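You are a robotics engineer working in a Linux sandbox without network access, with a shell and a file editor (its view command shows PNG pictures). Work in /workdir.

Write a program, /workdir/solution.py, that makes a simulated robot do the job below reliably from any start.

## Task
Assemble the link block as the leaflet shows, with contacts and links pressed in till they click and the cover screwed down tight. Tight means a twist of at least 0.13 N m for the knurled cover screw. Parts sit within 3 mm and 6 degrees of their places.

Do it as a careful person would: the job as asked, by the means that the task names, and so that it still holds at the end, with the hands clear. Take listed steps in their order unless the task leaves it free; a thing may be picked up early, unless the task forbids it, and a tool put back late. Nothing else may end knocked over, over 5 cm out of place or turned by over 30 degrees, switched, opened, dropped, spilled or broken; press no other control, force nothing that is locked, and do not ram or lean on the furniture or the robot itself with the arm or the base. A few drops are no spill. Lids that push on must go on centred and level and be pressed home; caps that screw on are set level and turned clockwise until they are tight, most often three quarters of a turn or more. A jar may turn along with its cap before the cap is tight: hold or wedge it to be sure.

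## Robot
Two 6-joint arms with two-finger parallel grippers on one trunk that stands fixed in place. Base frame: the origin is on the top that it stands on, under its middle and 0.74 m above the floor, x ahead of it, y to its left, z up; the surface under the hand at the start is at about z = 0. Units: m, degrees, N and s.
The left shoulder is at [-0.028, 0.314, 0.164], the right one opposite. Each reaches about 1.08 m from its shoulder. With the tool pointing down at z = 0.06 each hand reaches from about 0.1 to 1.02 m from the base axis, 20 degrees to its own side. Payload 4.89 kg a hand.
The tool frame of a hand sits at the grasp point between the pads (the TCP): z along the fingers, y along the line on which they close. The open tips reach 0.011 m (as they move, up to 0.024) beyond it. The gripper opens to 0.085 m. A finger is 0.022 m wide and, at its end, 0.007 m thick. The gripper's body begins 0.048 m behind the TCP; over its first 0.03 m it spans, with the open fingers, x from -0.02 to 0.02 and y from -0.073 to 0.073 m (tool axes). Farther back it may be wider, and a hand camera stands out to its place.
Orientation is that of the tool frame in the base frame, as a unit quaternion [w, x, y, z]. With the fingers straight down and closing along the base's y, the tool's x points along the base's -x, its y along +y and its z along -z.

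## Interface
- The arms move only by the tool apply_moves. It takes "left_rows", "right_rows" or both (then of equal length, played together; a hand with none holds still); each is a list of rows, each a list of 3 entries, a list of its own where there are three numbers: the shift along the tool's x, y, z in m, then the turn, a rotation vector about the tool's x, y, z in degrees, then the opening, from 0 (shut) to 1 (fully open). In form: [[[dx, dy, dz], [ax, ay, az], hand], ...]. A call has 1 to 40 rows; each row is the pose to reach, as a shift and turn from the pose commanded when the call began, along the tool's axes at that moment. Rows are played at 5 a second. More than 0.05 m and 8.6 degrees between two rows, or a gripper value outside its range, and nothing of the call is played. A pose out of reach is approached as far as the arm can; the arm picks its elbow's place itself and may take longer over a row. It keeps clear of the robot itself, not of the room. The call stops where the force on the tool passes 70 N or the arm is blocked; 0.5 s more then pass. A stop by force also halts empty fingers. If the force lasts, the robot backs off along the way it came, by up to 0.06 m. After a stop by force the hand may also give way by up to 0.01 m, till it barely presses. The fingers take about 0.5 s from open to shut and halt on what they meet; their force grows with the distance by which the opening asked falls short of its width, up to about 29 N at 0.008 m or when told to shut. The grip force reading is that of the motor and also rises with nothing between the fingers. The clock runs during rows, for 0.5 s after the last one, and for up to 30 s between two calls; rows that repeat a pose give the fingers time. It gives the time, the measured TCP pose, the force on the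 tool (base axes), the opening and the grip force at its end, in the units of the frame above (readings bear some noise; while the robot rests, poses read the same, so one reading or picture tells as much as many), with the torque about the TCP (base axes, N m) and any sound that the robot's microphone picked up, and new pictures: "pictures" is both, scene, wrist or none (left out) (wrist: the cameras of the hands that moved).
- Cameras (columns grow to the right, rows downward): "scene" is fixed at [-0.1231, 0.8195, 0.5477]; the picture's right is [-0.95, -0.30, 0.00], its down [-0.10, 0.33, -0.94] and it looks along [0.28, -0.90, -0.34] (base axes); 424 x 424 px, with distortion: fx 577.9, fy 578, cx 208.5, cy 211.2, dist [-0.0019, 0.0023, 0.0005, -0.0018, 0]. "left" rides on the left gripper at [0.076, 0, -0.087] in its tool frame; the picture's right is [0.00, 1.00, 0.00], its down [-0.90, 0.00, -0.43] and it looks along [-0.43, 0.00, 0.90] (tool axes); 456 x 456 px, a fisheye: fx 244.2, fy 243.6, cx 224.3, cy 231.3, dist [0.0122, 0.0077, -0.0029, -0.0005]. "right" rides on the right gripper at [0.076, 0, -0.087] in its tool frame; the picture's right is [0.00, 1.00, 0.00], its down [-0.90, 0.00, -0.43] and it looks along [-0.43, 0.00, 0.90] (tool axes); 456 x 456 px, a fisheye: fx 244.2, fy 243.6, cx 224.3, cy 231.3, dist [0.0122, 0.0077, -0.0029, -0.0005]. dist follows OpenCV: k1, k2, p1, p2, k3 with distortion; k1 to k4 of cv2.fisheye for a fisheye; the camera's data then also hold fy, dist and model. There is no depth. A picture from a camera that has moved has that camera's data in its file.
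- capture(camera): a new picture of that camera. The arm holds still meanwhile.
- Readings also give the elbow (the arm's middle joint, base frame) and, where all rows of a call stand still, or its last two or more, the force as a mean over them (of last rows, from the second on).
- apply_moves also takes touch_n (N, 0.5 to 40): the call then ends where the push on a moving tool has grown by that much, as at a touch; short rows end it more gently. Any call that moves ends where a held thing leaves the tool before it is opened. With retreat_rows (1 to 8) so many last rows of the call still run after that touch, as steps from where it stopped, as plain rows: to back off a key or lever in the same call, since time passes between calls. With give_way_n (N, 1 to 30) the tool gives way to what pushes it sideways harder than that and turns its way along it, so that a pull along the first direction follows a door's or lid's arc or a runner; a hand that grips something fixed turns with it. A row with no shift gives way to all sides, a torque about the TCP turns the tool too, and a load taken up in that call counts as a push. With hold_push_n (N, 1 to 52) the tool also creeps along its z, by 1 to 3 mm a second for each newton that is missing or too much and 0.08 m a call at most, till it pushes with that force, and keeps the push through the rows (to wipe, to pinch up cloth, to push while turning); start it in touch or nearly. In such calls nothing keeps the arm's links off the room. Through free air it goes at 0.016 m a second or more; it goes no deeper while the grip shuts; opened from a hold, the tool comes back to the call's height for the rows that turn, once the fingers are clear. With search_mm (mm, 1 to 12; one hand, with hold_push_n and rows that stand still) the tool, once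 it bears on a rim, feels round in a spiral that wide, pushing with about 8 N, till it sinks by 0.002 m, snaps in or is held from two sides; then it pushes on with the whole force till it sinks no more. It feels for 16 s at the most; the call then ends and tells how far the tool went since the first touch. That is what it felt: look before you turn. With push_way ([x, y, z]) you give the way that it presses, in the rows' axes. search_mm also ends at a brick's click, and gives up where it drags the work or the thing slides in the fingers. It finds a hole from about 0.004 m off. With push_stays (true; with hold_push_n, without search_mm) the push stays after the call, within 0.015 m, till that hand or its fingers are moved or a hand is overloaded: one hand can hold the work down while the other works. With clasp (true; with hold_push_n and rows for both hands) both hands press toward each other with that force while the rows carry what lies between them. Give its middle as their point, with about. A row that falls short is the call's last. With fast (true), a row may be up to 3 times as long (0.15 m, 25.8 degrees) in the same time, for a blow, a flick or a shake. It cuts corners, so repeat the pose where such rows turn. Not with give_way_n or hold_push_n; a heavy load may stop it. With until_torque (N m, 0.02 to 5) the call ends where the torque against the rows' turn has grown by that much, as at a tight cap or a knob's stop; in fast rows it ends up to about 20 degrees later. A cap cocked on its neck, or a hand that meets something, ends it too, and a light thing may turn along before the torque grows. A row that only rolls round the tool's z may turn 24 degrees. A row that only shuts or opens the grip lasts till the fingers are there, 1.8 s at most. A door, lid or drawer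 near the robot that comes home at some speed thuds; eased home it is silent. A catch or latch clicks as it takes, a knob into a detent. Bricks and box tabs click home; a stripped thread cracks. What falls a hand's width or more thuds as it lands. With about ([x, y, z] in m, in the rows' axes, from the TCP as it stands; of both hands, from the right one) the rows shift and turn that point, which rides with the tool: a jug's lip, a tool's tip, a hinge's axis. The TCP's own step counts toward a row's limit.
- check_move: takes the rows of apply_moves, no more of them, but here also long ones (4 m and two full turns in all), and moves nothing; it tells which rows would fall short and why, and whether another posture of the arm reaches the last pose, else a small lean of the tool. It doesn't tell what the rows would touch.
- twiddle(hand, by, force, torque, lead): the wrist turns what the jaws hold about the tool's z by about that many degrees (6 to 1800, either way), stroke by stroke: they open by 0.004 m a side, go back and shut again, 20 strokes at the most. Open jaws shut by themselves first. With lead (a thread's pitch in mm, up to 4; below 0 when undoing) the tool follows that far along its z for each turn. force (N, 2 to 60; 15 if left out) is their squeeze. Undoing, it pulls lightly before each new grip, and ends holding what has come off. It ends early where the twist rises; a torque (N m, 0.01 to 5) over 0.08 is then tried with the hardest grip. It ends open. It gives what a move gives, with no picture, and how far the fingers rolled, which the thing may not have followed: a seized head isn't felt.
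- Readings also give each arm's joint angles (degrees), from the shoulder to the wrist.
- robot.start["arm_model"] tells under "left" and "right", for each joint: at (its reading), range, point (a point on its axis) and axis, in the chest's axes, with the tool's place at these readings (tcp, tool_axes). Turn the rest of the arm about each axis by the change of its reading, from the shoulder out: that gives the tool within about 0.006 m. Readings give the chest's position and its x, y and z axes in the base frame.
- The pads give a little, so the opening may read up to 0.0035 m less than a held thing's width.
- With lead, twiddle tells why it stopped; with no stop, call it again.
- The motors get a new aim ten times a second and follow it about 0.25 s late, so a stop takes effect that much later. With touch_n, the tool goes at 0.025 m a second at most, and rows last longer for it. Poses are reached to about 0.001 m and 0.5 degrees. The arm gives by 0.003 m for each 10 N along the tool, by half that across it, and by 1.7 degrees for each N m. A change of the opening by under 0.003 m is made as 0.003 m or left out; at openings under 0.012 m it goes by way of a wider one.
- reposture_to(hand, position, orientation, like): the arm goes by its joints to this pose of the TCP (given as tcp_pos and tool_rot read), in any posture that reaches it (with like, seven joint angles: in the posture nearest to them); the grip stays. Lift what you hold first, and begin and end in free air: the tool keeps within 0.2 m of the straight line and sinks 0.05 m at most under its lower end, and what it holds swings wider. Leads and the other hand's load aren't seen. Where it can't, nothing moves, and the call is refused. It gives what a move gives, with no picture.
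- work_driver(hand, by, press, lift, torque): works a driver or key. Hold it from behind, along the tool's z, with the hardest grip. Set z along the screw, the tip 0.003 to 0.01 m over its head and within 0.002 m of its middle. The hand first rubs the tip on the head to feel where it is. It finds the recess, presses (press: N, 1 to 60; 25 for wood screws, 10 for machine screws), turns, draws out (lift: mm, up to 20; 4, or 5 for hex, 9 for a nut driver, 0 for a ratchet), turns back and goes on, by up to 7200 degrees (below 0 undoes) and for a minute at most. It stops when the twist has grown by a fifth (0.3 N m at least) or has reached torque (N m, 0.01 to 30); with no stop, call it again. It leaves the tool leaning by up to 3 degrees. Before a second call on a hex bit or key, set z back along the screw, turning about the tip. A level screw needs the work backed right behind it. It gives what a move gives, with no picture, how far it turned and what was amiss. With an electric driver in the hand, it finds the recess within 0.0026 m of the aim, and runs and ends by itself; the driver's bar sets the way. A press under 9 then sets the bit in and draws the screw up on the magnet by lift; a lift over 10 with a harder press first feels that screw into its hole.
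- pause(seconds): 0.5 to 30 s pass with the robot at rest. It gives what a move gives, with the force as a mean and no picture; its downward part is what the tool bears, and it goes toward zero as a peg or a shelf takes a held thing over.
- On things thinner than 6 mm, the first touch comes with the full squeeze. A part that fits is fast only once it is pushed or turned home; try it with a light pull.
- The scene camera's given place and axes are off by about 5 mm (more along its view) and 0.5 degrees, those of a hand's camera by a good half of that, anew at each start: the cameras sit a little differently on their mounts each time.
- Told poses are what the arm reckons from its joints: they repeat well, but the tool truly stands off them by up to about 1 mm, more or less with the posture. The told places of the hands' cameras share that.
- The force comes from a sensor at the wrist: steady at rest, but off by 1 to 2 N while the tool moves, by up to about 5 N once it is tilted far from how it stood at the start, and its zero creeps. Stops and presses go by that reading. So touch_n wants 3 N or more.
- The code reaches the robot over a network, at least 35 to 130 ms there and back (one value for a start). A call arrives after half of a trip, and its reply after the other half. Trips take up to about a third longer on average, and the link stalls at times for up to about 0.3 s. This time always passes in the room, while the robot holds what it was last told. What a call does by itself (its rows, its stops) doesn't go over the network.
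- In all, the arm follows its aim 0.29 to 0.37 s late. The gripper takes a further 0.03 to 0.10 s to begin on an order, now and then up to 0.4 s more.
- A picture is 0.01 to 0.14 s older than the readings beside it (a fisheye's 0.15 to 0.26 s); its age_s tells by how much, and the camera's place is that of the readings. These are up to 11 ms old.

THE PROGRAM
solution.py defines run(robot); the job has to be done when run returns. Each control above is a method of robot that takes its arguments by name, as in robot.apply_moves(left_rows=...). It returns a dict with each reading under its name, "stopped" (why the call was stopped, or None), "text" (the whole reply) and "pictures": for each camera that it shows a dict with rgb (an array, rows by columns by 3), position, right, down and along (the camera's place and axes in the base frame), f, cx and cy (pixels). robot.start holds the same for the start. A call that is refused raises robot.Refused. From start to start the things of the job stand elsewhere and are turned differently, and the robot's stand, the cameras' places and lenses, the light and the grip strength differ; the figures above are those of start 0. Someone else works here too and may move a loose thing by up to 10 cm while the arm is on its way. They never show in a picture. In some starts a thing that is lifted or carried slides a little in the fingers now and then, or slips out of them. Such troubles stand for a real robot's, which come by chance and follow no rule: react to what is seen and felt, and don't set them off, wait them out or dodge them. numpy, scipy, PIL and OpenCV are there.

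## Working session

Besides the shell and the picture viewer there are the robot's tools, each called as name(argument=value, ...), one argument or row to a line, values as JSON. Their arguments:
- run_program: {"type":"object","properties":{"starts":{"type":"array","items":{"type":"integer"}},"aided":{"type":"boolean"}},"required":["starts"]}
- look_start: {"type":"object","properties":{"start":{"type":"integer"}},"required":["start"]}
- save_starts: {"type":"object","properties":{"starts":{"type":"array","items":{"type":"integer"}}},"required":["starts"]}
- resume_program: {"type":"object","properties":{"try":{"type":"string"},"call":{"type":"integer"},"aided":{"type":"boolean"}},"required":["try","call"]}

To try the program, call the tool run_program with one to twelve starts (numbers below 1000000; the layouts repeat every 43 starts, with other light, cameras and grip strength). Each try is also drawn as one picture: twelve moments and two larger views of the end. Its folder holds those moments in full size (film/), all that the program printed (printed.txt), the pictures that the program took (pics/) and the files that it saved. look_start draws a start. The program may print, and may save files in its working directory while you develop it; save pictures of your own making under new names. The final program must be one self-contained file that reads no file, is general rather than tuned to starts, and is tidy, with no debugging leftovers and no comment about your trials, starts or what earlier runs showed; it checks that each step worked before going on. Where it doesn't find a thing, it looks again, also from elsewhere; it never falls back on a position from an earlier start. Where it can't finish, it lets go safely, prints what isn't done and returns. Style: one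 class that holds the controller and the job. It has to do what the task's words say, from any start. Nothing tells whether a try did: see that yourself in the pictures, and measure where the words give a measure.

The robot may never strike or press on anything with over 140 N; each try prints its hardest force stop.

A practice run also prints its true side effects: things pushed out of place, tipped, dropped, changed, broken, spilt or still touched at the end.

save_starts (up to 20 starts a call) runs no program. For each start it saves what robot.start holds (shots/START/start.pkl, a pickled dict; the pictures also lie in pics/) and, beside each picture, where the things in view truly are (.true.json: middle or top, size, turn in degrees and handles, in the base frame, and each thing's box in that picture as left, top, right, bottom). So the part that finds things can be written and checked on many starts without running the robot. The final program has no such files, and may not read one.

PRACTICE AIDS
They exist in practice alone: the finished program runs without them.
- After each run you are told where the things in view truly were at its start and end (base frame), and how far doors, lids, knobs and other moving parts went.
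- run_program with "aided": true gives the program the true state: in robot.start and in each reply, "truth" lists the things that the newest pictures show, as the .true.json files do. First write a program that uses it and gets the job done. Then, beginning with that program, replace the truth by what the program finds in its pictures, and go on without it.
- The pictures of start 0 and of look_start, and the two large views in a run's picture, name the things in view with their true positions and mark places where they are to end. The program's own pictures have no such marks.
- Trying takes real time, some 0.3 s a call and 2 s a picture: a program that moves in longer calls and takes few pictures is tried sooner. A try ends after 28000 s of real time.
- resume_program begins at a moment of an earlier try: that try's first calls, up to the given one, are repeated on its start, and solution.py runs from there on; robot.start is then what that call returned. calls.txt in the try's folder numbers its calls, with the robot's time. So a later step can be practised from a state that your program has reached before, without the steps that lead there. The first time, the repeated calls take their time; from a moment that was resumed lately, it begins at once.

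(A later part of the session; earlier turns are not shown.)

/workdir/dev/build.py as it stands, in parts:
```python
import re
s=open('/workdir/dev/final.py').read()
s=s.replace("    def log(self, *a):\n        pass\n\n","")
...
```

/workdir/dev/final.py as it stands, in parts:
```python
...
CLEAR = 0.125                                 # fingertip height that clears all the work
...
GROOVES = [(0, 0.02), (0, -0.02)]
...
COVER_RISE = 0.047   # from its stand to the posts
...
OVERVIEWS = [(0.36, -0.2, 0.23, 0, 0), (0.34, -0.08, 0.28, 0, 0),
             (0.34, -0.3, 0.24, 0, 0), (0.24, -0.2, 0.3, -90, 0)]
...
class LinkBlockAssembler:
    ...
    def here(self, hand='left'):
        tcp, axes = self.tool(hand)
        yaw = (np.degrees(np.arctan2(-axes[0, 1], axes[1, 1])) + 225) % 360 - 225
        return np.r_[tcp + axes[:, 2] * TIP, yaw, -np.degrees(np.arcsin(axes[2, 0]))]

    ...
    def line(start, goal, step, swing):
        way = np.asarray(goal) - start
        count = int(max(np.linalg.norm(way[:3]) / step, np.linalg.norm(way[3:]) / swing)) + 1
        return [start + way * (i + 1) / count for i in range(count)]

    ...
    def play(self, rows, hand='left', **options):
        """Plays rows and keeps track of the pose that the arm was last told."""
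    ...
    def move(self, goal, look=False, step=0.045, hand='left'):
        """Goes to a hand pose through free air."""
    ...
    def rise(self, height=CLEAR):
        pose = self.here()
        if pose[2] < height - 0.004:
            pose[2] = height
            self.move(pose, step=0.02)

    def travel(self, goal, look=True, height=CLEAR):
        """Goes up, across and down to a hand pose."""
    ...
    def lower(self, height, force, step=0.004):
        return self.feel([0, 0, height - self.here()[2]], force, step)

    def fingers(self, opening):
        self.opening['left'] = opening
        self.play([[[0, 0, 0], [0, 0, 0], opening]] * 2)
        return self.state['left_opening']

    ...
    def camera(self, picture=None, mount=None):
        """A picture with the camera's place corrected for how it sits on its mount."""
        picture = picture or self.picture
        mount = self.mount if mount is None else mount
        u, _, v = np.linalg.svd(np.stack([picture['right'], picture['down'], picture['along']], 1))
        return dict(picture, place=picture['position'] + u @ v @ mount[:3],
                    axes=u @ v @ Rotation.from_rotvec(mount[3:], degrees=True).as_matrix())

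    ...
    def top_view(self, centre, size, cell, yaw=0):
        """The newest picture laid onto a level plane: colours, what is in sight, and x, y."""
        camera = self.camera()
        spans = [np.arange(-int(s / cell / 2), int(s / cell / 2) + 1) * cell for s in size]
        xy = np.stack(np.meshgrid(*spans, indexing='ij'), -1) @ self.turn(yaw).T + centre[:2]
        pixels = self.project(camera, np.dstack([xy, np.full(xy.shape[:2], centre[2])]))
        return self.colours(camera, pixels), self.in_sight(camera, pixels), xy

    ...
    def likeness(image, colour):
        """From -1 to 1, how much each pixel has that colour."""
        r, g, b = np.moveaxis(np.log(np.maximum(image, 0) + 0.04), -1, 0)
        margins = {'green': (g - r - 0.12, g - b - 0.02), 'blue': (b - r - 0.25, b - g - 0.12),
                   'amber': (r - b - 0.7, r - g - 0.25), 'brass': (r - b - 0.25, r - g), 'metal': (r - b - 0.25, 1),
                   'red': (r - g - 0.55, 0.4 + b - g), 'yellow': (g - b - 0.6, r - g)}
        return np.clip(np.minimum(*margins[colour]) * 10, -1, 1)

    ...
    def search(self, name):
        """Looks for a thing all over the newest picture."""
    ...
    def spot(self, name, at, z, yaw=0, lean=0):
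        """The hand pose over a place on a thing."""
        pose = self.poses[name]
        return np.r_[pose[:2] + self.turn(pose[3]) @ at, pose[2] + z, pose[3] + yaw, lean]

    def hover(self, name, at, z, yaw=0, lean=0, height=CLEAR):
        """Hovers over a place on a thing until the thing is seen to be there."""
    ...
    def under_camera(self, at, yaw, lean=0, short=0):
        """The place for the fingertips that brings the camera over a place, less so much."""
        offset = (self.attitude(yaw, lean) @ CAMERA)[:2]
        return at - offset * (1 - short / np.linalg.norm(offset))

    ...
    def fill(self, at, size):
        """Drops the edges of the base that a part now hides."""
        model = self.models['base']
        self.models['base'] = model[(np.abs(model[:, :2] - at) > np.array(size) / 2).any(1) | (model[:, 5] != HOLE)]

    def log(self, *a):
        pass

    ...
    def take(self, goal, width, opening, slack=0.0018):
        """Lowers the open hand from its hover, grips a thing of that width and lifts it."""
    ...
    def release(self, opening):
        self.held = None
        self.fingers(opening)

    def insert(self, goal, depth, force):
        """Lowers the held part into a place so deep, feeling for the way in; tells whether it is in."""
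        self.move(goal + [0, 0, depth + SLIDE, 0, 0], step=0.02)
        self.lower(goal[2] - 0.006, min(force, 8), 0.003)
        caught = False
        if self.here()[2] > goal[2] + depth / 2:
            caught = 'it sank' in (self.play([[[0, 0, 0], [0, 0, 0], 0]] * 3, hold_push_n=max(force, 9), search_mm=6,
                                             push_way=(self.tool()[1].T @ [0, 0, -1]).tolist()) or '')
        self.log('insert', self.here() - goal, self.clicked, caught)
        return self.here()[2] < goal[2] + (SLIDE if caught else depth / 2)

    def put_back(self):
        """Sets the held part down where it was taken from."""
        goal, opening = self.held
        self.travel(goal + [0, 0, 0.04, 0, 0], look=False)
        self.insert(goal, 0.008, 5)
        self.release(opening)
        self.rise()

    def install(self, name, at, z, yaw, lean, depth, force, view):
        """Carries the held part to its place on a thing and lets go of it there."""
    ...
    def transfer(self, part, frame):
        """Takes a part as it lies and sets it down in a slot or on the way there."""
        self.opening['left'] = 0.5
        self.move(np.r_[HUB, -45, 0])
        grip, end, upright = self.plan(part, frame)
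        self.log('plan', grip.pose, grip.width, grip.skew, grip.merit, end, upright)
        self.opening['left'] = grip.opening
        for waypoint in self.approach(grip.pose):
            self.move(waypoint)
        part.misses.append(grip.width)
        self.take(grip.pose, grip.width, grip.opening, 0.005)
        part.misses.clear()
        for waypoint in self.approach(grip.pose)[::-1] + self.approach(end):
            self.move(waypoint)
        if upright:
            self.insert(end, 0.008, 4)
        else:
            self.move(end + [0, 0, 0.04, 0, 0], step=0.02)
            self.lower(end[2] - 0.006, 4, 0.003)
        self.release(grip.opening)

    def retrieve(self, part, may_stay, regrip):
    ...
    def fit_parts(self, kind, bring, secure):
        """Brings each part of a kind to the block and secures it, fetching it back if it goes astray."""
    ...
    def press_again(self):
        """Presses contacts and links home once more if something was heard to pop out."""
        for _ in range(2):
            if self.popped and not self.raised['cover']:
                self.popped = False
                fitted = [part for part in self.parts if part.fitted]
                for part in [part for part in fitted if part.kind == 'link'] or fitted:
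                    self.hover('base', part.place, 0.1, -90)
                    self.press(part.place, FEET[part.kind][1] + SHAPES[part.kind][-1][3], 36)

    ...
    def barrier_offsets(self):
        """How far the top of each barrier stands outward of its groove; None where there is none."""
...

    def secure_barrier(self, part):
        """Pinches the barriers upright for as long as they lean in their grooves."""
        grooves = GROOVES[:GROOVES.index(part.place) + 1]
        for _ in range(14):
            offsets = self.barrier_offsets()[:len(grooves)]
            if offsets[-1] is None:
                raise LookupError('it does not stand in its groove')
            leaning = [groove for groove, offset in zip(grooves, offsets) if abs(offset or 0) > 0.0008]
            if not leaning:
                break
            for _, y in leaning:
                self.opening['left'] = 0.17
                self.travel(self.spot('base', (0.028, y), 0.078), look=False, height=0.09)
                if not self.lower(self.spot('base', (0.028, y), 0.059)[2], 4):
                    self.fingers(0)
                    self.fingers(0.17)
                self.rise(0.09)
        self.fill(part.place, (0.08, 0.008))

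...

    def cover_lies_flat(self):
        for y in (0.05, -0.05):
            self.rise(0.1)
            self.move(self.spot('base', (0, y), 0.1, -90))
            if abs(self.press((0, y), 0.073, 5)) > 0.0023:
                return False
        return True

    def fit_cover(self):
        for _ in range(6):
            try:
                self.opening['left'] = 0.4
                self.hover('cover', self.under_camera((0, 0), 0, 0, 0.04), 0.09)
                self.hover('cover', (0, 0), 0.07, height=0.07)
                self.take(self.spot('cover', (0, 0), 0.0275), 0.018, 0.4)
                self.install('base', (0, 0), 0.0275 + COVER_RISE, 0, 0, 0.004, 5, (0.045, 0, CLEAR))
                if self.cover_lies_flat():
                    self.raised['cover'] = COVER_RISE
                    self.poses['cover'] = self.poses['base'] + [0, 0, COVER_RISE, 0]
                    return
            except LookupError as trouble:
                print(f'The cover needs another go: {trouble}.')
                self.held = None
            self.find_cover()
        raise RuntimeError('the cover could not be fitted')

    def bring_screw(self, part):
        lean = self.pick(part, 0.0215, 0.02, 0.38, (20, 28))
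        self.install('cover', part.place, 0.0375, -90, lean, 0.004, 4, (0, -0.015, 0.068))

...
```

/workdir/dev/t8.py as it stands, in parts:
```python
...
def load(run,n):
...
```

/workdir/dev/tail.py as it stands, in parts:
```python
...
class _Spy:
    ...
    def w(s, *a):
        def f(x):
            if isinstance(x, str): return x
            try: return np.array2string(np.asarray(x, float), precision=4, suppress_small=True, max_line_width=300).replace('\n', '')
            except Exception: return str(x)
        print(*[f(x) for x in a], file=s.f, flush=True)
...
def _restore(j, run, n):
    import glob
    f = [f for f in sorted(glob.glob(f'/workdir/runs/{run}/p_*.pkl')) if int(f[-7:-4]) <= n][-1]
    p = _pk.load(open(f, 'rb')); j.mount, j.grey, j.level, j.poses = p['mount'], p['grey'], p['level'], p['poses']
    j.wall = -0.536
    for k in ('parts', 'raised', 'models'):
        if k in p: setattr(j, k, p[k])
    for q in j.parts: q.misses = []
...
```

```bash
cd /workdir && for d in runs/04[2-7]_*; do [ -f $d/log.txt ] && echo "$(basename $d) $(grep -A8 'held amber' $d/log.txt | grep 'held amber\|>> insert\|search_mm' | sed 's/held amber clear cover//; s/.*search_mm.*/SEARCH/' | tr -s ' ' | tr '\n' ' ')"; done; python3 - <<'EOF'
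import pickle,glob,numpy as np
from PIL import Image
ims=[]
for n in (229,233,239,250,252):
    p=pickle.load(open(f'/workdir/runs/047_start86/p_{n}.pkl','rb'))
    print(n,[(t['name'],t['centre'],t['yaw'],t['tilt']) for t in p['r']['truth'] if 'cover' in t['name'] and 'screw' not in t['name'] or 'base' in t['name'] or 'barrier' in t['name']])
    ims.append(p['pic']['rgb'])
Image.fromarray(np.hstack(ims[2:])).resize((1824,608)).save('/workdir/v/a.png')
EOF
sed -n 307p runs/047_start86/log.txt
```

```text
042_start49  [-1.2 0.8 -3.9] yaw -90. tilt 0.  >> insert [ 0.0002 -0.0007 0.0004 0.0895 0.1139] 0. 0. 
042_start50  [-0.5 0.8 -4.3] yaw -99. tilt 0.  >> insert [ 0.0006 0.0004 0.0019 -0.0408 0.3425] 0. 0. 
042_start51  [ 1.6 0.2 -4.4] yaw -79. tilt 0.  >> insert [ 0.001 -0.0011 0.0019 0.0646 -0.0208] 0. 0. 
042_start52  [-1.1 0.2 -4.5] yaw -84. tilt 0. SEARCH  >> insert [-0.0002 -0.0008 0.0004 -0.2214 0.1267] 0. 1. 
042_start53  [ 0.6 -0.3 -4.7] yaw -71. tilt 0.  >> insert [ 0.0011 0.0001 0.0014 -0.0668 0.2447] 0. 0. 
042_start54  [ 0. -0.9 -4.5] yaw -103. tilt 0.  >> insert [-0.0001 0.0001 0.0003 -0.2136 -0.1272] 0. 0. 
042_start55  [ 0.8 0. -3.5] yaw -85. tilt 0.  >> insert [ 0.0004 -0.0003 -0.0001 -0.2543 0.1106] 0. 0. 
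042_start56  [ 0.3 -0.3 -4.7] yaw -94. tilt 0.  >> insert [ 0.0004 0.0008 0.0019 0.1548 -0.0044] 0. 0. 
042_start57  [ 1.1 0.8 -4.5] yaw -94. tilt 0.  >> insert [ 0.0006 -0. 0.0006 -0.1684 -0. ] 0. 0. 
042_start58  [ 0.9 0. -3.6] yaw -85. tilt 0.  >> insert [ 0.0008 -0.0011 0.0016 -0.1517 0.2201] 0. 0. 
042_start59  [ 0.9 0.4 -4.7] yaw -69. tilt 0.  >> insert [-0.0003 -0.0001 0.0003 0.0027 -0.246 ] 0. 0. 
042_start60  [ 2.1 0. -5. ] yaw -123. tilt 0. SEARCH  >> insert [ 0.0002 -0.0018 -0.0005 0.4471 -0.2075] 0. 1. 
043_start49 
044_start39  [ 1.6 -0. -3.6] yaw -82. tilt 0. SEARCH  >> insert [ 0.0017 0.0012 0.0001 0.6226 -0.5139] 0. 1. 
044_start49  [-0.2 0.7 -3.1] yaw -90. tilt 0. SEARCH  >> insert [ 0.0006 0.0013 -0.0001 4.1168 -1.0257] 0. 0. 
044_start56  [ 1.3 -0.3 -4.8] yaw -96. tilt 0. SEARCH  >> insert [ 0.0009 0.0015 0.0004 0.0692 -0.0719] 0. 1. 
044_start61  [ 2.2 -0.1 -3.3] yaw -87. tilt 0. SEARCH  >> insert [ 0.001 0.0009 0.0008 0.3633 -0.5457] 0. 1. 
044_start62  [ 2.9 0.1 -4.4] yaw -99. tilt 0.  >> insert [ 0.0009 -0.0003 -0.0003 -0.0779 0.1049] 0. 0. 
044_start63  [-0.5 -0.3 -4.5] yaw -89. tilt 0. SEARCH  >> insert [-0.0002 0.0007 -0.0004 -0.2544 0.0005] 0. 1. 
047_start72  [ 1.9 0.2 -3.9] yaw -85. tilt 0. SEARCH  >> insert [ 0.0008 0.0013 0.0002 -0.3857 0.2164] 0. 1. 
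047_start73  [ 1.8 0.1 -3.2] yaw -95. tilt 0.  >> insert [0.0006 0.0003 0.0008 0.1508 0.1015] 0. 0. 
047_start74  [ 0.2 -0.3 -3.7] yaw -92. tilt 0. SEARCH  >> insert [ 0.0007 0.0016 -0.0002 0.6764 0.6912] 0. 1. 
047_start75  [ 0.6 -0.5 -4.6] yaw -95. tilt 0.  >> insert [ 0.0004 -0.001 0.0003 0.0614 0.3589] 0. 0. 
047_start76  [ 0.9 0.3 -2.7] yaw -99. tilt 0.  >> insert [ 0.001 -0.0007 0.0005 -0.1447 0.1423] 0. 0. 
047_start77  [ 0. 0.5 -3.9] yaw -104. tilt 0.  >> insert [ 0.0005 -0.0002 0.0005 -0.2023 -0. ] 0. 0. 
047_start78  [ 2.2 -0.9 -4.4] yaw -90. tilt 0.  >> insert [ 0.0002 -0.0009 0.0004 -0.3392 -0.2285] 0. 0. 
047_start79  [ 0.9 0.5 -4.5] yaw -110. tilt 0.  >> insert [ 0.0005 0.0003 0.0012 -0.1157 0.174 ] 0. 0. 
047_start80  [-0.1 0.1 -4.9] yaw -98. tilt 0.  >> insert [ 0.0006 0.0003 0. 0.1201 -0.1297] 0. 0. 
047_start81  [ 1.4 -0.2 -3.8] yaw -99. tilt 1.  >> insert [ 0.0001 -0.0002 0.0018 -0.1626 -0.0956] 0. 0. 
047_start82  [ 1.6 -0.5 -4.4] yaw -83. tilt 0. SEARCH  >> insert [ 0.0007 0.0015 -0.0005 0.4074 0.0717] 0. 1. 
047_start86  [-0.1 -0.1 -4.8] yaw -84. tilt 0.  >> insert [-0. -0.0007 0.0019 0.1596 -0.1267] 0. 0. 
229 [('blue contact base', [0.353, -0.229, 0.036], -84.0, 0), ('white phase barrier', [0.351, -0.21, 0.046], -84.0, 0), ('white phase barrier', [0.355, -0.249, 0.046], -84.0, 0), ('amber clear cover', [0.189, -0.229, 0.032], -113.0, 0)]
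233 [('blue contact base', [0.353, -0.229, 0.036], -84.0, 0), ('white phase barrier', [0.351, -0.21, 0.046], -84.0, 0), ('white phase barrier', [0.355, -0.249, 0.046], -84.0, 0), ('amber clear cover', [0.189, -0.229, 0.032], -113.0, 0)]
239 [('blue contact base', [0.353, -0.229, 0.036], -84.0, 0), ('white phase barrier', [0.351, -0.21, 0.046], -84.0, 0), ('white phase barrier', [0.355, -0.249, 0.046], -84.0, 0), ('amber clear cover', [0.398, -0.224, 0.129], -84.0, 0)]
250 [('blue contact base', [0.353, -0.229, 0.036], -84.0, 0), ('white phase barrier', [0.351, -0.21, 0.046], -84.0, 0), ('white phase barrier', [0.355, -0.249, 0.046], -84.0, 0), ('amber clear cover', [0.352, -0.221, 0.082], -84.0, 0)]
252 [('blue contact base', [0.353, -0.229, 0.036], -84.0, 0), ('white phase barrier', [0.351, -0.21, 0.046], -84.0, 0), ('white phase barrier', [0.355, -0.249, 0.046], -84.0, 0), ('amber clear cover', [0.352, -0.221, 0.082], -84.0, 0)]
#225 t415.8 insert<install<bring_barrier [ 355.4 -248.3   38.3] F [ -2.9 -11.6   5.8] o 0.0762 34.6 {'hold_push_n': 9, 'search_mm': 6, 'push_way': [0.18082893775460163, -0.005104543043308554, 0.9835013161713927]} ['the left tool went since the first touch: [-0.0002, 0.0037, -0.0005]']
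```

View /workdir/v/a.png

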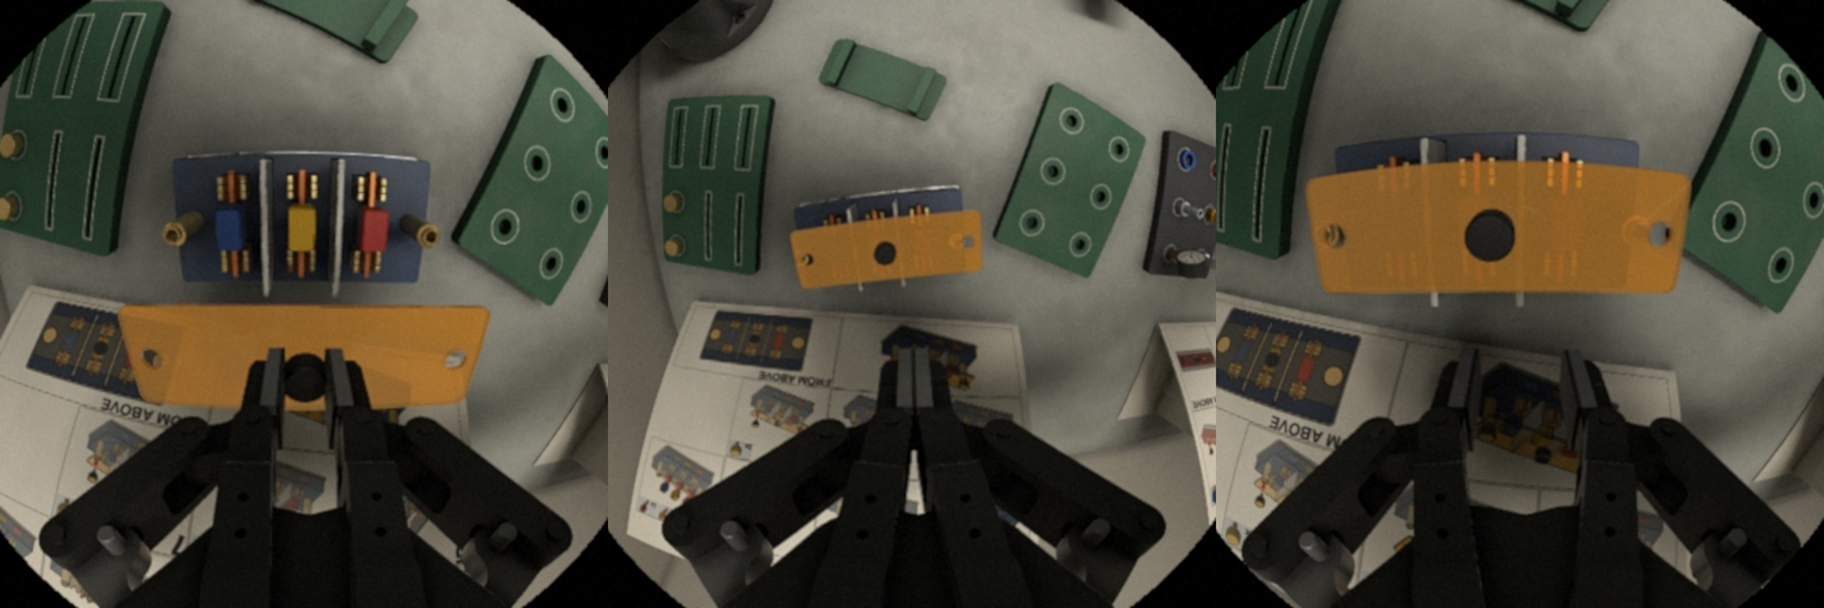

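```bash
cd /workdir && cat > dev/srch.py <<'EOF'
import sys,glob,re,numpy as np,collections
S=collections.defaultdict(list)
for pat in sys.argv[1:]:
 for d in sorted(glob.glob('/workdir/runs/'+pat)):
    try: L=open(d+'/log.txt').read().split('\n')
    except: continue
    for i,l in enumerate(L):
        if 'search_mm' in l:
            who=re.search(r't\S+ insert<(\S+)',l)[1].split('<')[-1]; t=float(re.search(r' t(\S+)',l)[1]); t0=float(re.search(r' t(\S+)',L[i-1])[1])
            z0=float(re.search(r'\[(.*?)\]',L[i-1])[1].split()[2]); z1=float(re.search(r'\[(.*?)\]',l)[1].split()[2])
            F=np.array(re.search(r'F \[(.*?)\]',l)[1].split(),float)
            m=re.search(r'first touch: \[(.*?)\]',l); w=np.array(m[1].split(','),float)*1e3 if m else None
            why=l.split('}')[-1]; why=re.sub(r"'the left tool went.*?\]'",'',why); why=re.sub(r'stopped in row \d+ \(left hand\): ','',why)
            res=float(re.search(r'\[(.*?)\]',L[i+1])[1].split()[2])*1e3
            S[who].append((d.split('/')[-1][2:].replace('_start','/'),round(t-t0,1),round(z0-z1,1),w.round(1).tolist() if m else None,round(np.hypot(*F[:2]),1),round(res,1),why[:70]))
for k,v in S.items():
    print(k,len(v),'long',sum(x[1]>10 for x in v))
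    for x in v:
        if k in('fit_cover',) or x[1]>7 or x[4]>3: print('  ',*x)
EOF
python3 dev/srch.py '039*' '04[1247]*'
```

```text
bring_contact 134 long 10
   9/28 7.4 15.0 [-0.6, 0.4, -1.1] 0.9 0.2  [, 'heard: snap', 'it sank and bears again, or is held from two sides
   9/29 7.3 15.4 [0.0, 0.6, -1.0] 2.1 0.3  [, 'heard: snap', 'it sank and bears again, or is held from two sides
   9/31 7.7 14.5 [-0.9, 0.1, 0.2] 1.5 0.7  [, 'it sank and bears again, or is held from two sides; the commanded
   9/31 11.3 15.4 [-0.3, 0.1, -0.9] 1.4 0.3  [, 'heard: snap', 'it sank and bears again, or is held from two sides
   9/33 9.4 14.9 [-1.6, -1.7, -1.2] 0.8 0.6  [, 'it sank and bears again, or is held from two sides; the commanded
   9/33 13.8 15.5 [-1.0, 1.0, -1.1] 1.0 0.4  [, 'heard: snap', 'it sank and bears again, or is held from two sides
   9/34 15.3 1.1 [-1.1, 2.1, -1.1] 0.5 10.6  [, 'it sank and bears again, or is held from two sides; the commanded
   9/35 8.0 15.8 [-3.1, 0.4, -1.1] 1.1 0.2  [, 'heard: snap', 'it sank and bears again, or is held from two sides
   1/37 9.5 18.2 [-1.4, -0.4, -1.1] 0.5 1.8  [, 'it sank and bears again, or is held from two sides; the commanded
   1/39 8.2 15.5 [-2.4, 0.5, -1.0] 0.2 0.0  [, 'heard: snap', 'it sank and bears again, or is held from two sides
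   1/44 9.8 13.6 [-2.3, -0.3, -1.0] 0.7 1.2  [, 'it sank and bears again, or is held from two sides; the commanded
   1/47 8.4 14.8 [-0.7, -0.6, -0.9] 0.9 0.7  [, 'it sank and bears again, or is held from two sides; the commanded
   2/49 13.1 16.1 [0.4, 0.6, -2.0] 0.5 0.1  [, 'it sank and bears again, or is held from two sides; the commanded
   2/50 8.0 15.2 [-0.8, 0.5, -1.1] 0.7 0.3  [, 'heard: snap', 'it sank and bears again, or is held from two sides
   2/51 8.1 15.5 [-0.4, -0.6, -1.1] 1.1 0.3  [, 'head pan, tilt: [-36.6, 64.3]', 'heard: snap', 'it sank and bears
   2/52 12.3 15.2 [0.0, -1.2, -2.2] 1.3 -0.4  [, 'it sank and bears again, or is held from two sides; the commanded
   2/52 8.2 13.9 [0.0, 0.6, -1.1] 0.8 0.1  [, 'it sank and bears again, or is held from two sides; the commanded
   2/52 9.8 14.1 [0.0, 0.8, -1.0] 0.4 1.7  [, 'it sank and bears again, or is held from two sides; the commanded
   2/53 7.9 15.5 [-2.1, 0.3, -1.0] 2.6 0.5  [, 'heard: snap', 'it sank and bears again, or is held from two sides
   2/53 9.0 15.3 [-0.3, 1.4, -2.2] 2.6 0.0  [, 'heard: snap', 'it sank and bears again, or is held from two sides
   2/54 7.9 14.4 [-0.2, 0.5, 0.1] 0.2 1.3  [, 'it sank and bears again, or is held from two sides; the commanded
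   2/55 8.4 15.5 [-2.2, -1.3, -1.1] 1.7 -0.3  [, 'heard: snap', 'it sank and bears again, or is held from two sides
   2/56 8.4 15.2 [-3.0, 0.5, -1.1] 2.3 0.7  [, 'heard: snap', 'it sank and bears again, or is held from two sides
   2/57 12.2 15.4 [-4.3, 1.8, -0.7] 0.3 -0.3  [, 'heard: snap', 'it sank and bears again, or is held from two sides
   2/58 8.7 15.4 [-0.6, 0.3, -1.1] 2.3 0.3  [, 'heard: snap', 'it sank and bears again, or is held from two sides
   2/59 7.9 15.8 [-1.7, 1.4, -2.3] 1.3 0.5  [, 'heard: snap', 'it sank and bears again, or is held from two sides
   2/59 8.0 16.2 [-0.1, 0.4, -1.1] 0.1 -0.2  [, 'heard: snap', 'it sank and bears again, or is held from two sides
   2/59 9.0 15.8 [-2.1, -1.3, -1.2] 1.6 -0.1  [, 'heard: snap', 'it sank and bears again, or is held from two sides
   2/60 9.0 15.3 [-1.2, -1.8, -1.2] 1.5 0.3  [, 'heard: snap', 'it sank and bears again, or is held from two sides
   2/60 8.6 14.2 [-1.1, -0.3, 0.1] 0.7 1.1  [, 'it sank and bears again, or is held from two sides; the commanded
   2/60 8.8 13.8 [-1.8, -1.0, -0.9] 1.1 0.8  [, 'it sank and bears again, or is held from two sides; the commanded
   4/39 8.0 14.1 [0.0, 1.4, 0.1] 0.4 1.5  [, 'it sank and bears again, or is held from two sides; the commanded
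   4/39 7.3 15.3 [-0.4, 0.7, -1.1] 1.9 -0.5  [, 'heard: snap', 'it sank and bears again, or is held from two sides
   4/39 9.9 18.1 [-2.2, 0.7, -2.8] 0.2 10.6  [, 'heard: snap', 'it sank and bears again, or is held from two sides
   4/49 13.0 14.2 [-0.1, 1.5, -1.9] 0.9 0.5  [, 'it sank and bears again, or is held from two sides; the commanded
   4/49 9.9 15.5 [1.2, 2.1, -2.0] 0.1 -0.6  [, 'it sank and bears again, or is held from two sides; the commanded
   4/61 7.6 14.0 [-0.6, 0.8, -1.2] 0.4 1.1  [, 'it sank and bears again, or is held from two sides; the commanded
   4/62 8.5 19.9 [-0.7, 1.9, -2.2] 0.8 -0.3  [, 'heard: snap', 'it sank and bears again, or is held from two sides
   4/62 9.2 15.4 [-0.6, -0.4, -2.4] 0.4 -0.0  [, 'heard: snap', 'it sank and bears again, or is held from two sides
   4/62 18.6 14.5 [-3.8, 2.6, -1.1] 6.9 2.0  []
   7/72 12.5 15.6 [-0.2, 2.7, -2.3] 1.3 -0.2  [, 'heard: snap', 'it sank and bears again, or is held from two sides
   7/72 9.6 15.6 [-2.0, -0.9, -2.3] 1.3 0.3  [, 'heard: snap', 'it sank and bears again, or is held from two sides
   7/75 9.0 15.8 [-0.1, -0.9, -1.1] 1.2 0.0  [, 'heard: snap', 'it sank and bears again, or is held from two sides
   7/77 8.5 14.3 [-0.7, 1.8, 0.1] 0.4 0.9  [, 'it sank and bears again, or is held from two sides; the commanded
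   7/77 12.5 15.5 [2.0, 0.2, -1.2] 0.8 0.3  [, 'heard: snap', 'it sank and bears again, or is held from two sides
   7/77 7.3 14.3 [0.4, 0.7, 0.1] 0.4 1.4  [, 'it sank and bears again, or is held from two sides; the commanded
   7/77 8.3 15.8 [-0.7, 0.9, -1.0] 0.8 0.1  [, 'heard: snap', 'it sank and bears again, or is held from two sides
   7/78 8.6 15.5 [-0.9, -1.2, -1.1] 0.8 0.4  [, 'heard: snap', 'it sank and bears again, or is held from two sides
   7/78 7.1 15.2 [-0.5, 0.6, -1.0] 0.8 0.4  [, 'heard: snap', 'it sank and bears again, or is held from two sides
   7/79 8.1 15.5 [-1.2, 0.7, -1.2] 1.6 8.2  [, 'heard: snap', 'it sank and bears again, or is held from two sides
   7/82 7.7 14.6 [-2.0, -0.2, 0.1] 0.2 1.9  [, 'it sank and bears again, or is held from two sides; the commanded
bring_barrier 76 long 9
   9/29 17.8 7.1 [-1.1, -0.9, -1.6] 6.4 -1.3  []
   9/30 17.7 8.8 [-0.6, -0.3, -2.8] 6.0 0.3  []
   9/30 17.7 8.3 [-1.7, -3.2, -1.9] 3.4 -1.7  []
   1/37 7.2 6.5 [-1.4, -1.0, 0.1] 2.2 -0.2  [, 'it sank and bears again, or is held from two sides; the commanded
   1/39 17.8 10.0 [-0.9, -5.4, -3.0] 9.9 -2.1  []
   2/54 17.8 9.9 [-0.2, -0.2, -3.6] 2.2 -3.3  []
   2/54 17.8 9.6 [-0.1, -1.4, -3.4] 1.9 -3.6  []
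   2/55 7.1 6.1 [-1.1, 0.1, 0.1] 1.4 -0.1  [, 'it sank and bears again, or is held from two sides; the commanded
   2/59 17.7 7.5 [1.7, -3.1, -1.5] 3.7 -1.5  []
   4/56 17.7 5.7 [-2.8, -1.0, 0.0] 3.2 0.2  []
   7/72 7.1 6.6 [-0.9, -0.5, 0.2] 1.9 0.1  [, 'it sank and bears again, or is held from two sides; the commanded
   7/86 17.7 6.7 [-0.2, 3.7, -0.5] 12.0 0.1  []
fit_cover 15 long 3
   9/29 6.2 3.0 [0.8, 0.0, -2.6] 0.5 -0.3  [, 'it sank and bears again, or is held from two sides; the commanded
   9/33 4.7 2.2 [0.7, -0.8, -0.3] 0.4 0.1  [, 'it sank and bears again, or is held from two sides; the commanded
   9/35 17.6 2.9 [-2.5, 1.9, -1.1] 5.1 -0.6  []
   1/37 6.4 3.2 [1.1, -1.0, -2.7] 1.3 -0.1  [, 'it sank and bears again, or is held from two sides; the commanded
   1/39 7.1 2.9 [-0.1, 1.6, -0.6] 0.6 -0.3  [, 'it sank and bears again, or is held from two sides; the commanded
   2/52 5.3 1.9 [0.0, -0.4, -0.2] 1.5 0.4  [, 'it sank and bears again, or is held from two sides; the commanded
   2/60 5.7 3.7 [0.2, -1.0, -0.3] 0.3 -0.5  [, 'it sank and bears again, or is held from two sides; the commanded
   4/39 7.3 3.9 [1.8, 1.1, -3.7] 0.5 0.1  [, 'it sank and bears again, or is held from two sides; the commanded
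   4/49 17.3 2.7 [0.6, 1.7, -1.1] 13.0 -0.1  []
   4/56 7.9 3.0 [0.3, 1.8, -3.0] 0.1 0.4  [, 'it sank and bears again, or is held from two sides; the commanded
   4/61 7.3 2.8 [0.7, 0.3, -2.8] 0.8 0.8  [, 'it sank and bears again, or is held from two sides; the commanded
   4/63 7.7 3.2 [-0.5, 0.6, -3.0] 0.1 -0.4  [, 'it sank and bears again, or is held from two sides; the commanded
   7/72 4.1 2.5 [-0.2, 0.9, -0.1] 1.7 0.2  [, 'it sank and bears again, or is held from two sides; the commanded
   7/74 10.2 2.5 [0.2, 1.1, -0.6] 0.9 -0.2  [, 'it sank and bears again, or is held from two sides; the commanded
   7/82 5.4 2.9 [0.2, 1.0, -0.2] 1.5 -0.5  [, 'it sank and bears again, or is held from two sides; the commanded
bring_screw 15 long 0
   2/56 7.1 2.6 [-0.3, 0.6, -2.5] 1.4 1.0  [, 'it sank and bears again, or is held from two sides; the commanded
retrieve 9 long 2
   1/37 17.3 7.9 [2.4, -5.4, -7.9] 4.2 8.5  []
   1/39 8.6 11.8 [-1.9, 3.6, -12.0] 2.3 -3.0  [, 'it sank and bears again, or is held from two sides; the commanded
   1/39 17.3 4.6 [0.2, -5.7, -4.4] 4.4 0.0  []
   2/58 8.6 12.4 [-3.3, 1.3, -12.4] 2.0 -4.9  [, 'it sank and bears again, or is held from two sides; the commanded
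   4/39 8.1 8.1 [-0.6, 4.3, -8.4] 2.5 1.2  [, 'it sank and bears again, or is held from two sides; the commanded
   4/61 8.7 8.9 [-4.5, -0.1, -9.1] 0.3 0.9  [, 'it sank and bears again, or is held from two sides; the commanded
bring_link 1 long 1
   4/39 18.1 11.7 [-0.6, -0.1, -2.7] 0.7 -5.9  []
```

```bash
cd /workdir && cat dev/entry_drop.py; grep -h "left the tool" runs/039*/log.txt runs/04[247]*/log.txt runs/031*/log.txt | cut -c1-130; grep -l "cover needs" runs/*/printed.txt
```

```text
def DEV_ENTRY(j, P=0.45):
    import random
    rnd = random.Random(int(abs(j.state['left_tcp_pos'][0] * 1e4)) + SEED)
    real_take, real_retrieve, seen = j.take, j.retrieve, set()
    def take(goal, width, opening, slack=0.0018):
        key = (round(goal[0], 2), round(goal[1], 2), width)
        first = slack < 0.004 and not any(k[2] == width and abs(k[0] - key[0]) + abs(k[1] - key[1]) < 0.015 for k in seen)
        seen.add(key)
        if not (first and rnd.random() < PROB.get(width, P)):
            return real_take(goal, width, opening, slack)
        rise = j.rise; h = rnd.uniform(0.05, 0.125)
        j.rise = lambda *a: rise(h)
        try: real_take(goal, width, opening, slack)
        finally: j.rise = rise
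        j.held = None; j.fingers(min((width + 0.004) / 0.085, 1)); j.log('DROP', h)
        raise LookupError('DROP')
    j.take = take
    j.assemble()
SEED = 1
PROB = {0.013: 0.25, 0.024: 0.5, 0.076: 0.5, 0.018: 0.3, 0.02: 0.7}
#119 t233.5 move<rise<take [214.4 -11.8 124.7] F [ 0.  -0.1 -0.1] o 0. 30.6  ['stopped in row 5 (left hand): the held thing left t
#119 t233.5 move<rise<take [177.6  12.2 114.3] F [-0.3  0.1  0. ] o 0. 18.4  ['head pan, tilt: [-36.6, 64.3]', 'stopped in row 4 (
#164 t333.8 move<travel<hover [ 319.8 -250.   124.5] F [0.8 0.2 0.2] o 0. 34.9  ['stopped in row 6 (left hand): the held thing lef
#22 t53.1 move<rise<take [390.6 -47.1 125.4] F [-0.4 -0.2 -0.3] o 0. 17.2  ['stopped in row 5 (left hand): the held thing left the
#23 t54.4 move<travel<hover [ 339.6 -208.   124.5] F [-0.3  0.6 -0.1] o 0. 21.3  ['heard: thud', 'stopped in row 7 (left hand): th
#184 t367.0 move<rise<take [ 219.5 -491.8  123.8] F [ 0.9 -0.3 -0.1] o 0. 21.1  ['stopped in row 6 (left hand): the held thing lef
#210 t405.7 feel<take<transfer [ 237.2 -483.2   39.6] F [ 0.6 -0.1 -0.7] o 0. 18.6 {'touch_n': 15} ['stopped in row 7 (left hand):
#150 t279.9 move<rise<take [ 246.9 -452.7  124.2] F [ 0.3  0.6 -1.2] o 0. 19.8  ['stopped in row 5 (left hand): the held thing lef
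#276 t526.4 move<rise<take [ 360.7 -464.4   86.2] F [1.5 0.7 1.8] o 0. 30.5  ['stopped in row 3 (left hand): the held thing left t
#325 t752.0 move<rise<take [ 415.9 -460.6  125.1] F [0.5 0.9 1.5] o 0. 30.6  ['stopped in row 6 (left hand): the held thing left t
#42 t92.1 move<rise<take [291.8 -69.3 124.9] F [ 0.   0.1 -0.4] o 0. 21.6  ['stopped in row 5 (left hand): the held thing left the
#42 t91.0 move<rise<take [271.1 -47.3 125.2] F [ 0.3 -0.2 -0.7] o 0. 34.1  ['stopped in row 5 (left hand): the held thing left the
#22 t50.0 move<rise<take [377.  -56.7 125. ] F [ 0.3 -0.3  0.5] o 0. 29.3  ['stopped in row 5 (left hand): the held thing left the
#22 t50.0 move<rise<take [288.1 -49.3 124.2] F [-0.2  0.3 -0.3] o 0. 21.2  ['stopped in row 5 (left hand): the held thing left the
#68 t133.2 move<rise<take [286.7 -51.1 118.6] F [-0.2  0.6 -0.1] o 0. 21.5  ['stopped in row 4 (left hand): the held thing left th
runs/034_start25/printed.txt
runs/034_start26/printed.txt
runs/041_start36/printed.txt
runs/041_start46/printed.txt
```

```bash
cd /workdir && cp dev/final.py dev/final_v4.py && python3 - <<'EOF'
s=open('dev/final.py').read()
def rep(a,b):
    global s
    assert s.count(a)==1,a
    s=s.replace(a,b)
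rep("""        self.lower(goal[2] - 0.006, min(force, 8), 0.003)
        caught = False
""","""        for _ in range(2):
            self.lower(goal[2] - 0.006, min(force, 8), 0.003)
            if self.here()[2] < goal[2] + 0.005:
                break
        caught = False
""")
rep("self.install('base', (0, 0), 0.0275 + COVER_RISE, 0, 0, 0.004, 5,","self.install('base', (0, 0), 0.0275 + COVER_RISE, 0, 0, 0.002, 5,")
open('dev/final.py','w').write(s)
EOF
cat > dev/entry_c.py <<'EOF'
def DEV_ENTRY(j):
    _restore(j, RUN, N)
    for p in j.parts[:11]: p.fitted = True
    rng = np.random.default_rng(SEED)
    def cov():
        T = [t for t in j.state['truth'] if 'clear cover' in t['name']]
        return T[0] if T else None
    cases = []
    for k in range(COUNT):
        # grip the cover wherever it truly is flat, else stop
        j.opening['left'] = 0.4; j.travel(OVERVIEWS[0]); t = cov()
        j.poses['cover'] = np.r_[t['centre'][:2], t['centre'][2] - 0.0315, t['yaw'] + 90]; j.poses['cover'][3] = (j.poses['cover'][3] + 90) % 180 - 90
        j.travel(j.spot('cover', (0, 0), 0.07), look=False, height=0.14)
        try: j.take(j.spot('cover', (0, 0), 0.0275 + t['tilt'] * 0.0002), 0.018, 0.4, 0.004)
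        except LookupError: print('cannot take', t); break
        j.held = None
        a = j.spot('stand', (0, 0), CLEAR); b = j.spot('base', (0.045, 0), CLEAR)
        j.move(a); u = rng.uniform(-0.3, 1)
        if u < 0:
            path = j.line(a * [1, 1, 0, 1, 1] + [0, 0, 0.047, 0, 0], a, 0.02, 8); j.move(path[0], step=0.02); n = rng.integers(1, len(path))
        else:
            path = j.line(a, b, 0.045, 8); n = int(u * len(path))
        rows = j.rows(path + path[-1:], 0)
        for r in rows[n:]: r[2] = 0.3
        j.play(rows); j.opening['left'] = 0.4
        pics = []
        for ov in OVERVIEWS[:1]:
            j.travel(ov); pics.append(j.robot.n)
        t = cov(); j.log('CASE', u, str(t)); print(round(u, 2), t and (t['centre'], t['yaw'], t['tilt']), 'heard' in j.state['text'])
        cases.append(dict(truth=t, pics=pics)); _pk.dump(cases, open('cases.pkl', 'wb'))
RUN, N, SEED, COUNT = '047_start86', 229, 1, 16
EOF
cat dev/final.py dev/tail.py dev/entry_c.py > solution.py
```

```text
(no output)
```

resume_program(
  try="047_start86",
  call=229,
  aided=true,
)

```text
start 86: the program ran to its end; ended at 683 s after 153 calls; force stops 0; side effects: none; picture: runs/048_start86/film.png
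truly, at the start (base frame, m): blue contact base middle [0.354, -0.233, 0.036], turned -84.0 degrees; white phase barrier middle [0.342, -0.389, 0.027], turned -101.0 degrees; white phase barrier middle [0.334, -0.431, 0.027], turned -101.0 degrees; amber clear cover middle [0.189, -0.229, 0.032], turned -113.0 degrees; heavy fork contact middle [0.24, 0.028, 0.024], turned -71.0 degrees; heavy fork contact middle [0.22, -0.035, 0.024], turned -129.0 degrees; heavy fork contact middle [0.298, 0.01, 0.024], turned -97.0 degrees; heavy fork contact middle [0.278, -0.053, 0.024], turned -80.0 degrees; heavy fork contact middle [0.355, -0.009, 0.024], turned -86.0 degrees; heavy fork contact middle [0.335, -0.072, 0.024], turned -66.0 degrees; red blade link middle [0.233, -0.416, 0.023], turned -101.0 degrees; yellow blade link middle [0.225, -0.461, 0.023], turned -101.0 degrees; blue blade link middle [0.242, -0.37, 0.023], turned -101.0 degrees; knurled cover screw middle [0.3, -0.473, 0.018], turned 29.0 degrees; knurled cover screw middle [0.353, -0.483, 0.018], turned 50.0 degrees; green kit board middle [0.286, -0.426, 0.008], turned -101.0 degrees
truly, at the end (base frame, m): blue contact base middle [0.353, -0.229, 0.036], turned -84.0 degrees; white phase barrier middle [0.351, -0.211, 0.046], turned -84.0 degrees; white phase barrier middle [0.356, -0.251, 0.046], turned -84.0 degrees; amber clear cover middle [0.255, -0.194, 0.01], turned -69.0 degrees; heavy fork contact middle [0.335, -0.272, 0.031], turned -83.0 degrees; heavy fork contact middle [0.379, -0.267, 0.031], turned -84.0 degrees; heavy fork contact middle [0.331, -0.232, 0.031], turned -83.0 degrees; heavy fork contact middle [0.375, -0.227, 0.031], turned -83.0 degrees; heavy fork contact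 middle [0.327, -0.192, 0.031], turned -84.0 degrees; heavy fork contact middle [0.371, -0.187, 0.031], turned -84.0 degrees; red blade link middle [0.349, -0.19, 0.05], turned -84.0 degrees; yellow blade link middle [0.353, -0.229, 0.05], turned -84.0 degrees; blue blade link middle [0.357, -0.269, 0.05], turned -84.0 degrees; knurled cover screw middle [0.299, -0.473, 0.018], turned 29.0 degrees; knurled cover screw middle [0.352, -0.483, 0.018], turned 50.0 degrees; green kit board middle [0.185, -0.228, 0.011], turned -109.0 degrees
0.37 ([0.27, -0.224, 0.01], -85.0, 0) False
0.94 ([0.352, -0.227, 0.082], -91.0, 0) False
-0.11 ([0.193, -0.226, 0.032], -113.0, 0) False
0.11 ([0.193, -0.227, 0.032], -113.0, 0) False
0.25 ([0.261, -0.22, 0.014], -91.0, 9) False
0.78 ([0.239, -0.243, 0.01], -112.0, 0) False
0.23 ([0.258, -0.222, 0.014], -84.0, 10) False
0.41 ([0.269, -0.223, 0.01], -93.0, 0) False
-0.26 ([0.192, -0.227, 0.032], -113.0, 0) False
0.68 ([0.229, -0.246, 0.024], -93.0, 10) False
0.4 ([0.251, -0.225, 0.014], -93.0, 9) False
0.13 ([0.182, -0.221, 0.032], -111.0, 0) False
0.72 ([0.255, -0.194, 0.01], -69.0, 180) False
cannot take {'name': 'amber clear cover', 'centre': [0.255, -0.194, 0.01], 'size': [0.164, 0.054, 0.019], 'yaw': -69.0, 'tilt': 180, 'foot_top_z': [0.0, 0.019]}
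```

```bash
cd /workdir && python3 - <<'EOF'
s=open('dev/final.py').read()
def rep(a,b):
    global s
    assert s.count(a)==1,a
    s=s.replace(a,b)
i=s.index("    def secure_barrier(self, part):"); k=s.index("    def cover_lies_flat(self):")
s=s[:i]+'''    def right_barriers(self, grooves):
        """Pinches the barriers upright for as long as they lean in these grooves."""
        for _ in range(14):
            offsets = self.barrier_offsets()[:len(grooves)]
            if offsets[-1] is None:
                raise LookupError('a groove has no barrier in it')
            leaning = [groove for groove, offset in zip(grooves, offsets) if abs(offset or 0) > 0.0008]
            if not leaning:
                break
            for _, y in leaning:
                self.opening['left'] = 0.17
                self.travel(self.spot('base', (0.028, y), 0.078), look=False, height=0.09)
                if not self.lower(self.spot('base', (0.028, y), 0.059)[2], 4):
                    self.fingers(0)
                    self.fingers(0.17)
                self.rise(0.09)

    def secure_barrier(self, part):
        self.right_barriers(GROOVES[:GROOVES.index(part.place) + 1])
        self.fill(part.place, (0.08, 0.008))

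    def fit_barriers(self):
        self.fit_parts('barrier', self.bring_barrier, self.secure_barrier)

    def find_knob(self):
        """Brings the camera over the cover however it lies; gives the hand pose above its knob."""
        for view in OVERVIEWS:
            for _ in range(4):
                self.travel(view)
                image, shown, xy = self.top_view(np.array([0.32, -0.22, 0.04]), (0.56, 0.8), 0.001)
                amber = np.uint8(shown & (self.likeness(image, 'amber') > 0))
                _, labels = cv2.connectedComponents(cv2.morphologyEx(amber, cv2.MORPH_OPEN, np.ones((7, 7))))
                plate = xy[labels == np.bincount(labels.ravel(), minlength=2)[1:].argmax() + 1]
                if len(plate) < 3000:
                    break
                across = np.linalg.eigh(np.cov(plate.T))[1][:, 0]
                middle = np.linalg.norm(xy - plate.mean(0), axis=-1) < 0.025
                knob = xy[middle][cv2.GaussianBlur(image.mean(-1), (0, 0), 5)[middle].argmin()]
                self.log('knob', knob, across, len(plate))
                if np.linalg.norm(knob - self.camera()['place'][:2]) < 0.01:
                    return np.r_[knob, CLEAR, (np.degrees(np.arctan2(*across[::-1])) + 110) % 180 - 110, 0]
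                view = np.r_[self.under_camera(knob, -90), 0.15, -90, 0]
        raise RuntimeError('the cover was not found')

    def retrieve_cover(self):
        """Lays a cover that went astray on its stand again, and rights the barriers that it may have knocked."""
        self.opening['left'] = 0.45
        self.travel(self.find_knob(), look=False)
        self.lower(self.level + 0.004, 4)
        grip = self.here() + [0, 0, 0.0015, 0, 0]
        self.rise(grip[2] + 0.008)
        self.take(grip, 0.018, 0.45, 0.004)
        self.lay_down(self.spot('stand', (0, 0), 0.0275), 0.4)
        self.poses['cover'] = self.poses['stand'].copy()
        self.rise()
        self.right_barriers(GROOVES)

'''+s[k:]
i=s.index("    def fit_cover(self):"); k=s.index("    def bring_screw(self, part):")
s=s[:i]+'''    def fit_cover(self):
        for attempt in range(8):
            try:
                if attempt:
                    self.retrieve_cover()
                self.opening['left'] = 0.4
                self.hover('cover', self.under_camera((0, 0), 0, 0, 0.04), 0.09)
                self.hover('cover', (0, 0), 0.07, height=0.07)
                self.take(self.spot('cover', (0, 0), 0.0275), 0.018, 0.4)
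                self.install('base', (0, 0), 0.0275 + COVER_RISE, 0, 0, 0.002, 5, (0.045, 0, CLEAR))
                if not self.cover_lies_flat():
                    raise LookupError('it does not lie flat on the posts')
                self.raised['cover'] = COVER_RISE
                self.poses['cover'] = self.poses['base'] + [0, 0, COVER_RISE, 0]
                return
            except LookupError as trouble:
                print(f'The cover needs another go: {trouble}.')
                self.held = None
        raise RuntimeError('the cover could not be fitted')

'''+s[k:]
rep('''    def put_back(self):
''','''    def lay_down(self, goal, opening):
        """Lowers the held part until it rests on something, and lets go."""
        self.travel(goal + [0, 0, 0.04, 0, 0], look=False)
        self.lower(goal[2] - 0.006, 4, 0.003)
        self.release(opening)

    def put_back(self):
''')
rep('''            self.insert(end, 0.008, 4)
        else:
            self.move(end + [0, 0, 0.04, 0, 0], step=0.02)
            self.lower(end[2] - 0.006, 4, 0.003)
        self.release(grip.opening)
''','''            self.insert(end, 0.008, 4)
            self.release(grip.opening)
        else:
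            self.lay_down(end, grip.opening)
''')
open('dev/final.py','w').write(s)
EOF
cat > dev/entry_c.py <<'EOF'
def DEV_ENTRY(j):
    _restore(j, RUN, N)
    for p in j.parts[:11]: p.fitted = True
    rng = np.random.default_rng(SEED)
    def cov():
        T = [t for t in j.state['truth'] if 'clear cover' in t['name']]
        return T and (T[0]['centre'], T[0]['yaw'], T[0]['tilt'])
    real_take = j.take; armed = [False]
    def take(goal, width, opening, slack=0.0018):
        real_take(goal, width, opening, slack)
        if not armed[0]: return
        armed[0] = False; j.held = None
        a = j.here(); b = j.spot('base', (0.045, 0), CLEAR); u = rng.uniform(-0.2, 1.15)
        if u < 0:
            path = j.line(a * [1, 1, 0, 1, 1] + [0, 0, 0.047, 0, 0], a, 0.02, 8); j.move(path[0], step=0.02); n = rng.integers(1, len(path))
        else:
            path = j.line(a, b, 0.045, 8); n = int(u * len(path))
        rows = j.rows(path + path[-1:] * 2, 0)
        for r in rows[n:]: r[2] = 0.3
        j.play(rows); j.opening['left'] = 0.4; j.travel(OVERVIEWS[0]); j.log('CASE', u, str(cov())); print('drop', round(u, 2), cov(), end=' ')
        raise LookupError('DROP')
    j.take = take
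    for k in range(COUNT):
        armed[0] = True; j.raised['cover'] = 0; n = j.robot.n
        j.fit_cover()
        j.travel(OVERVIEWS[0]); print('  ->', cov(), j.robot.n - n)
        j.raised['cover'] = 0; j.retrieve_cover()
RUN, N, SEED, COUNT = '047_start86', 229, 1, 14
EOF
cat dev/final.py dev/tail.py dev/entry_c.py > solution.py
```

```text
(no output)
```

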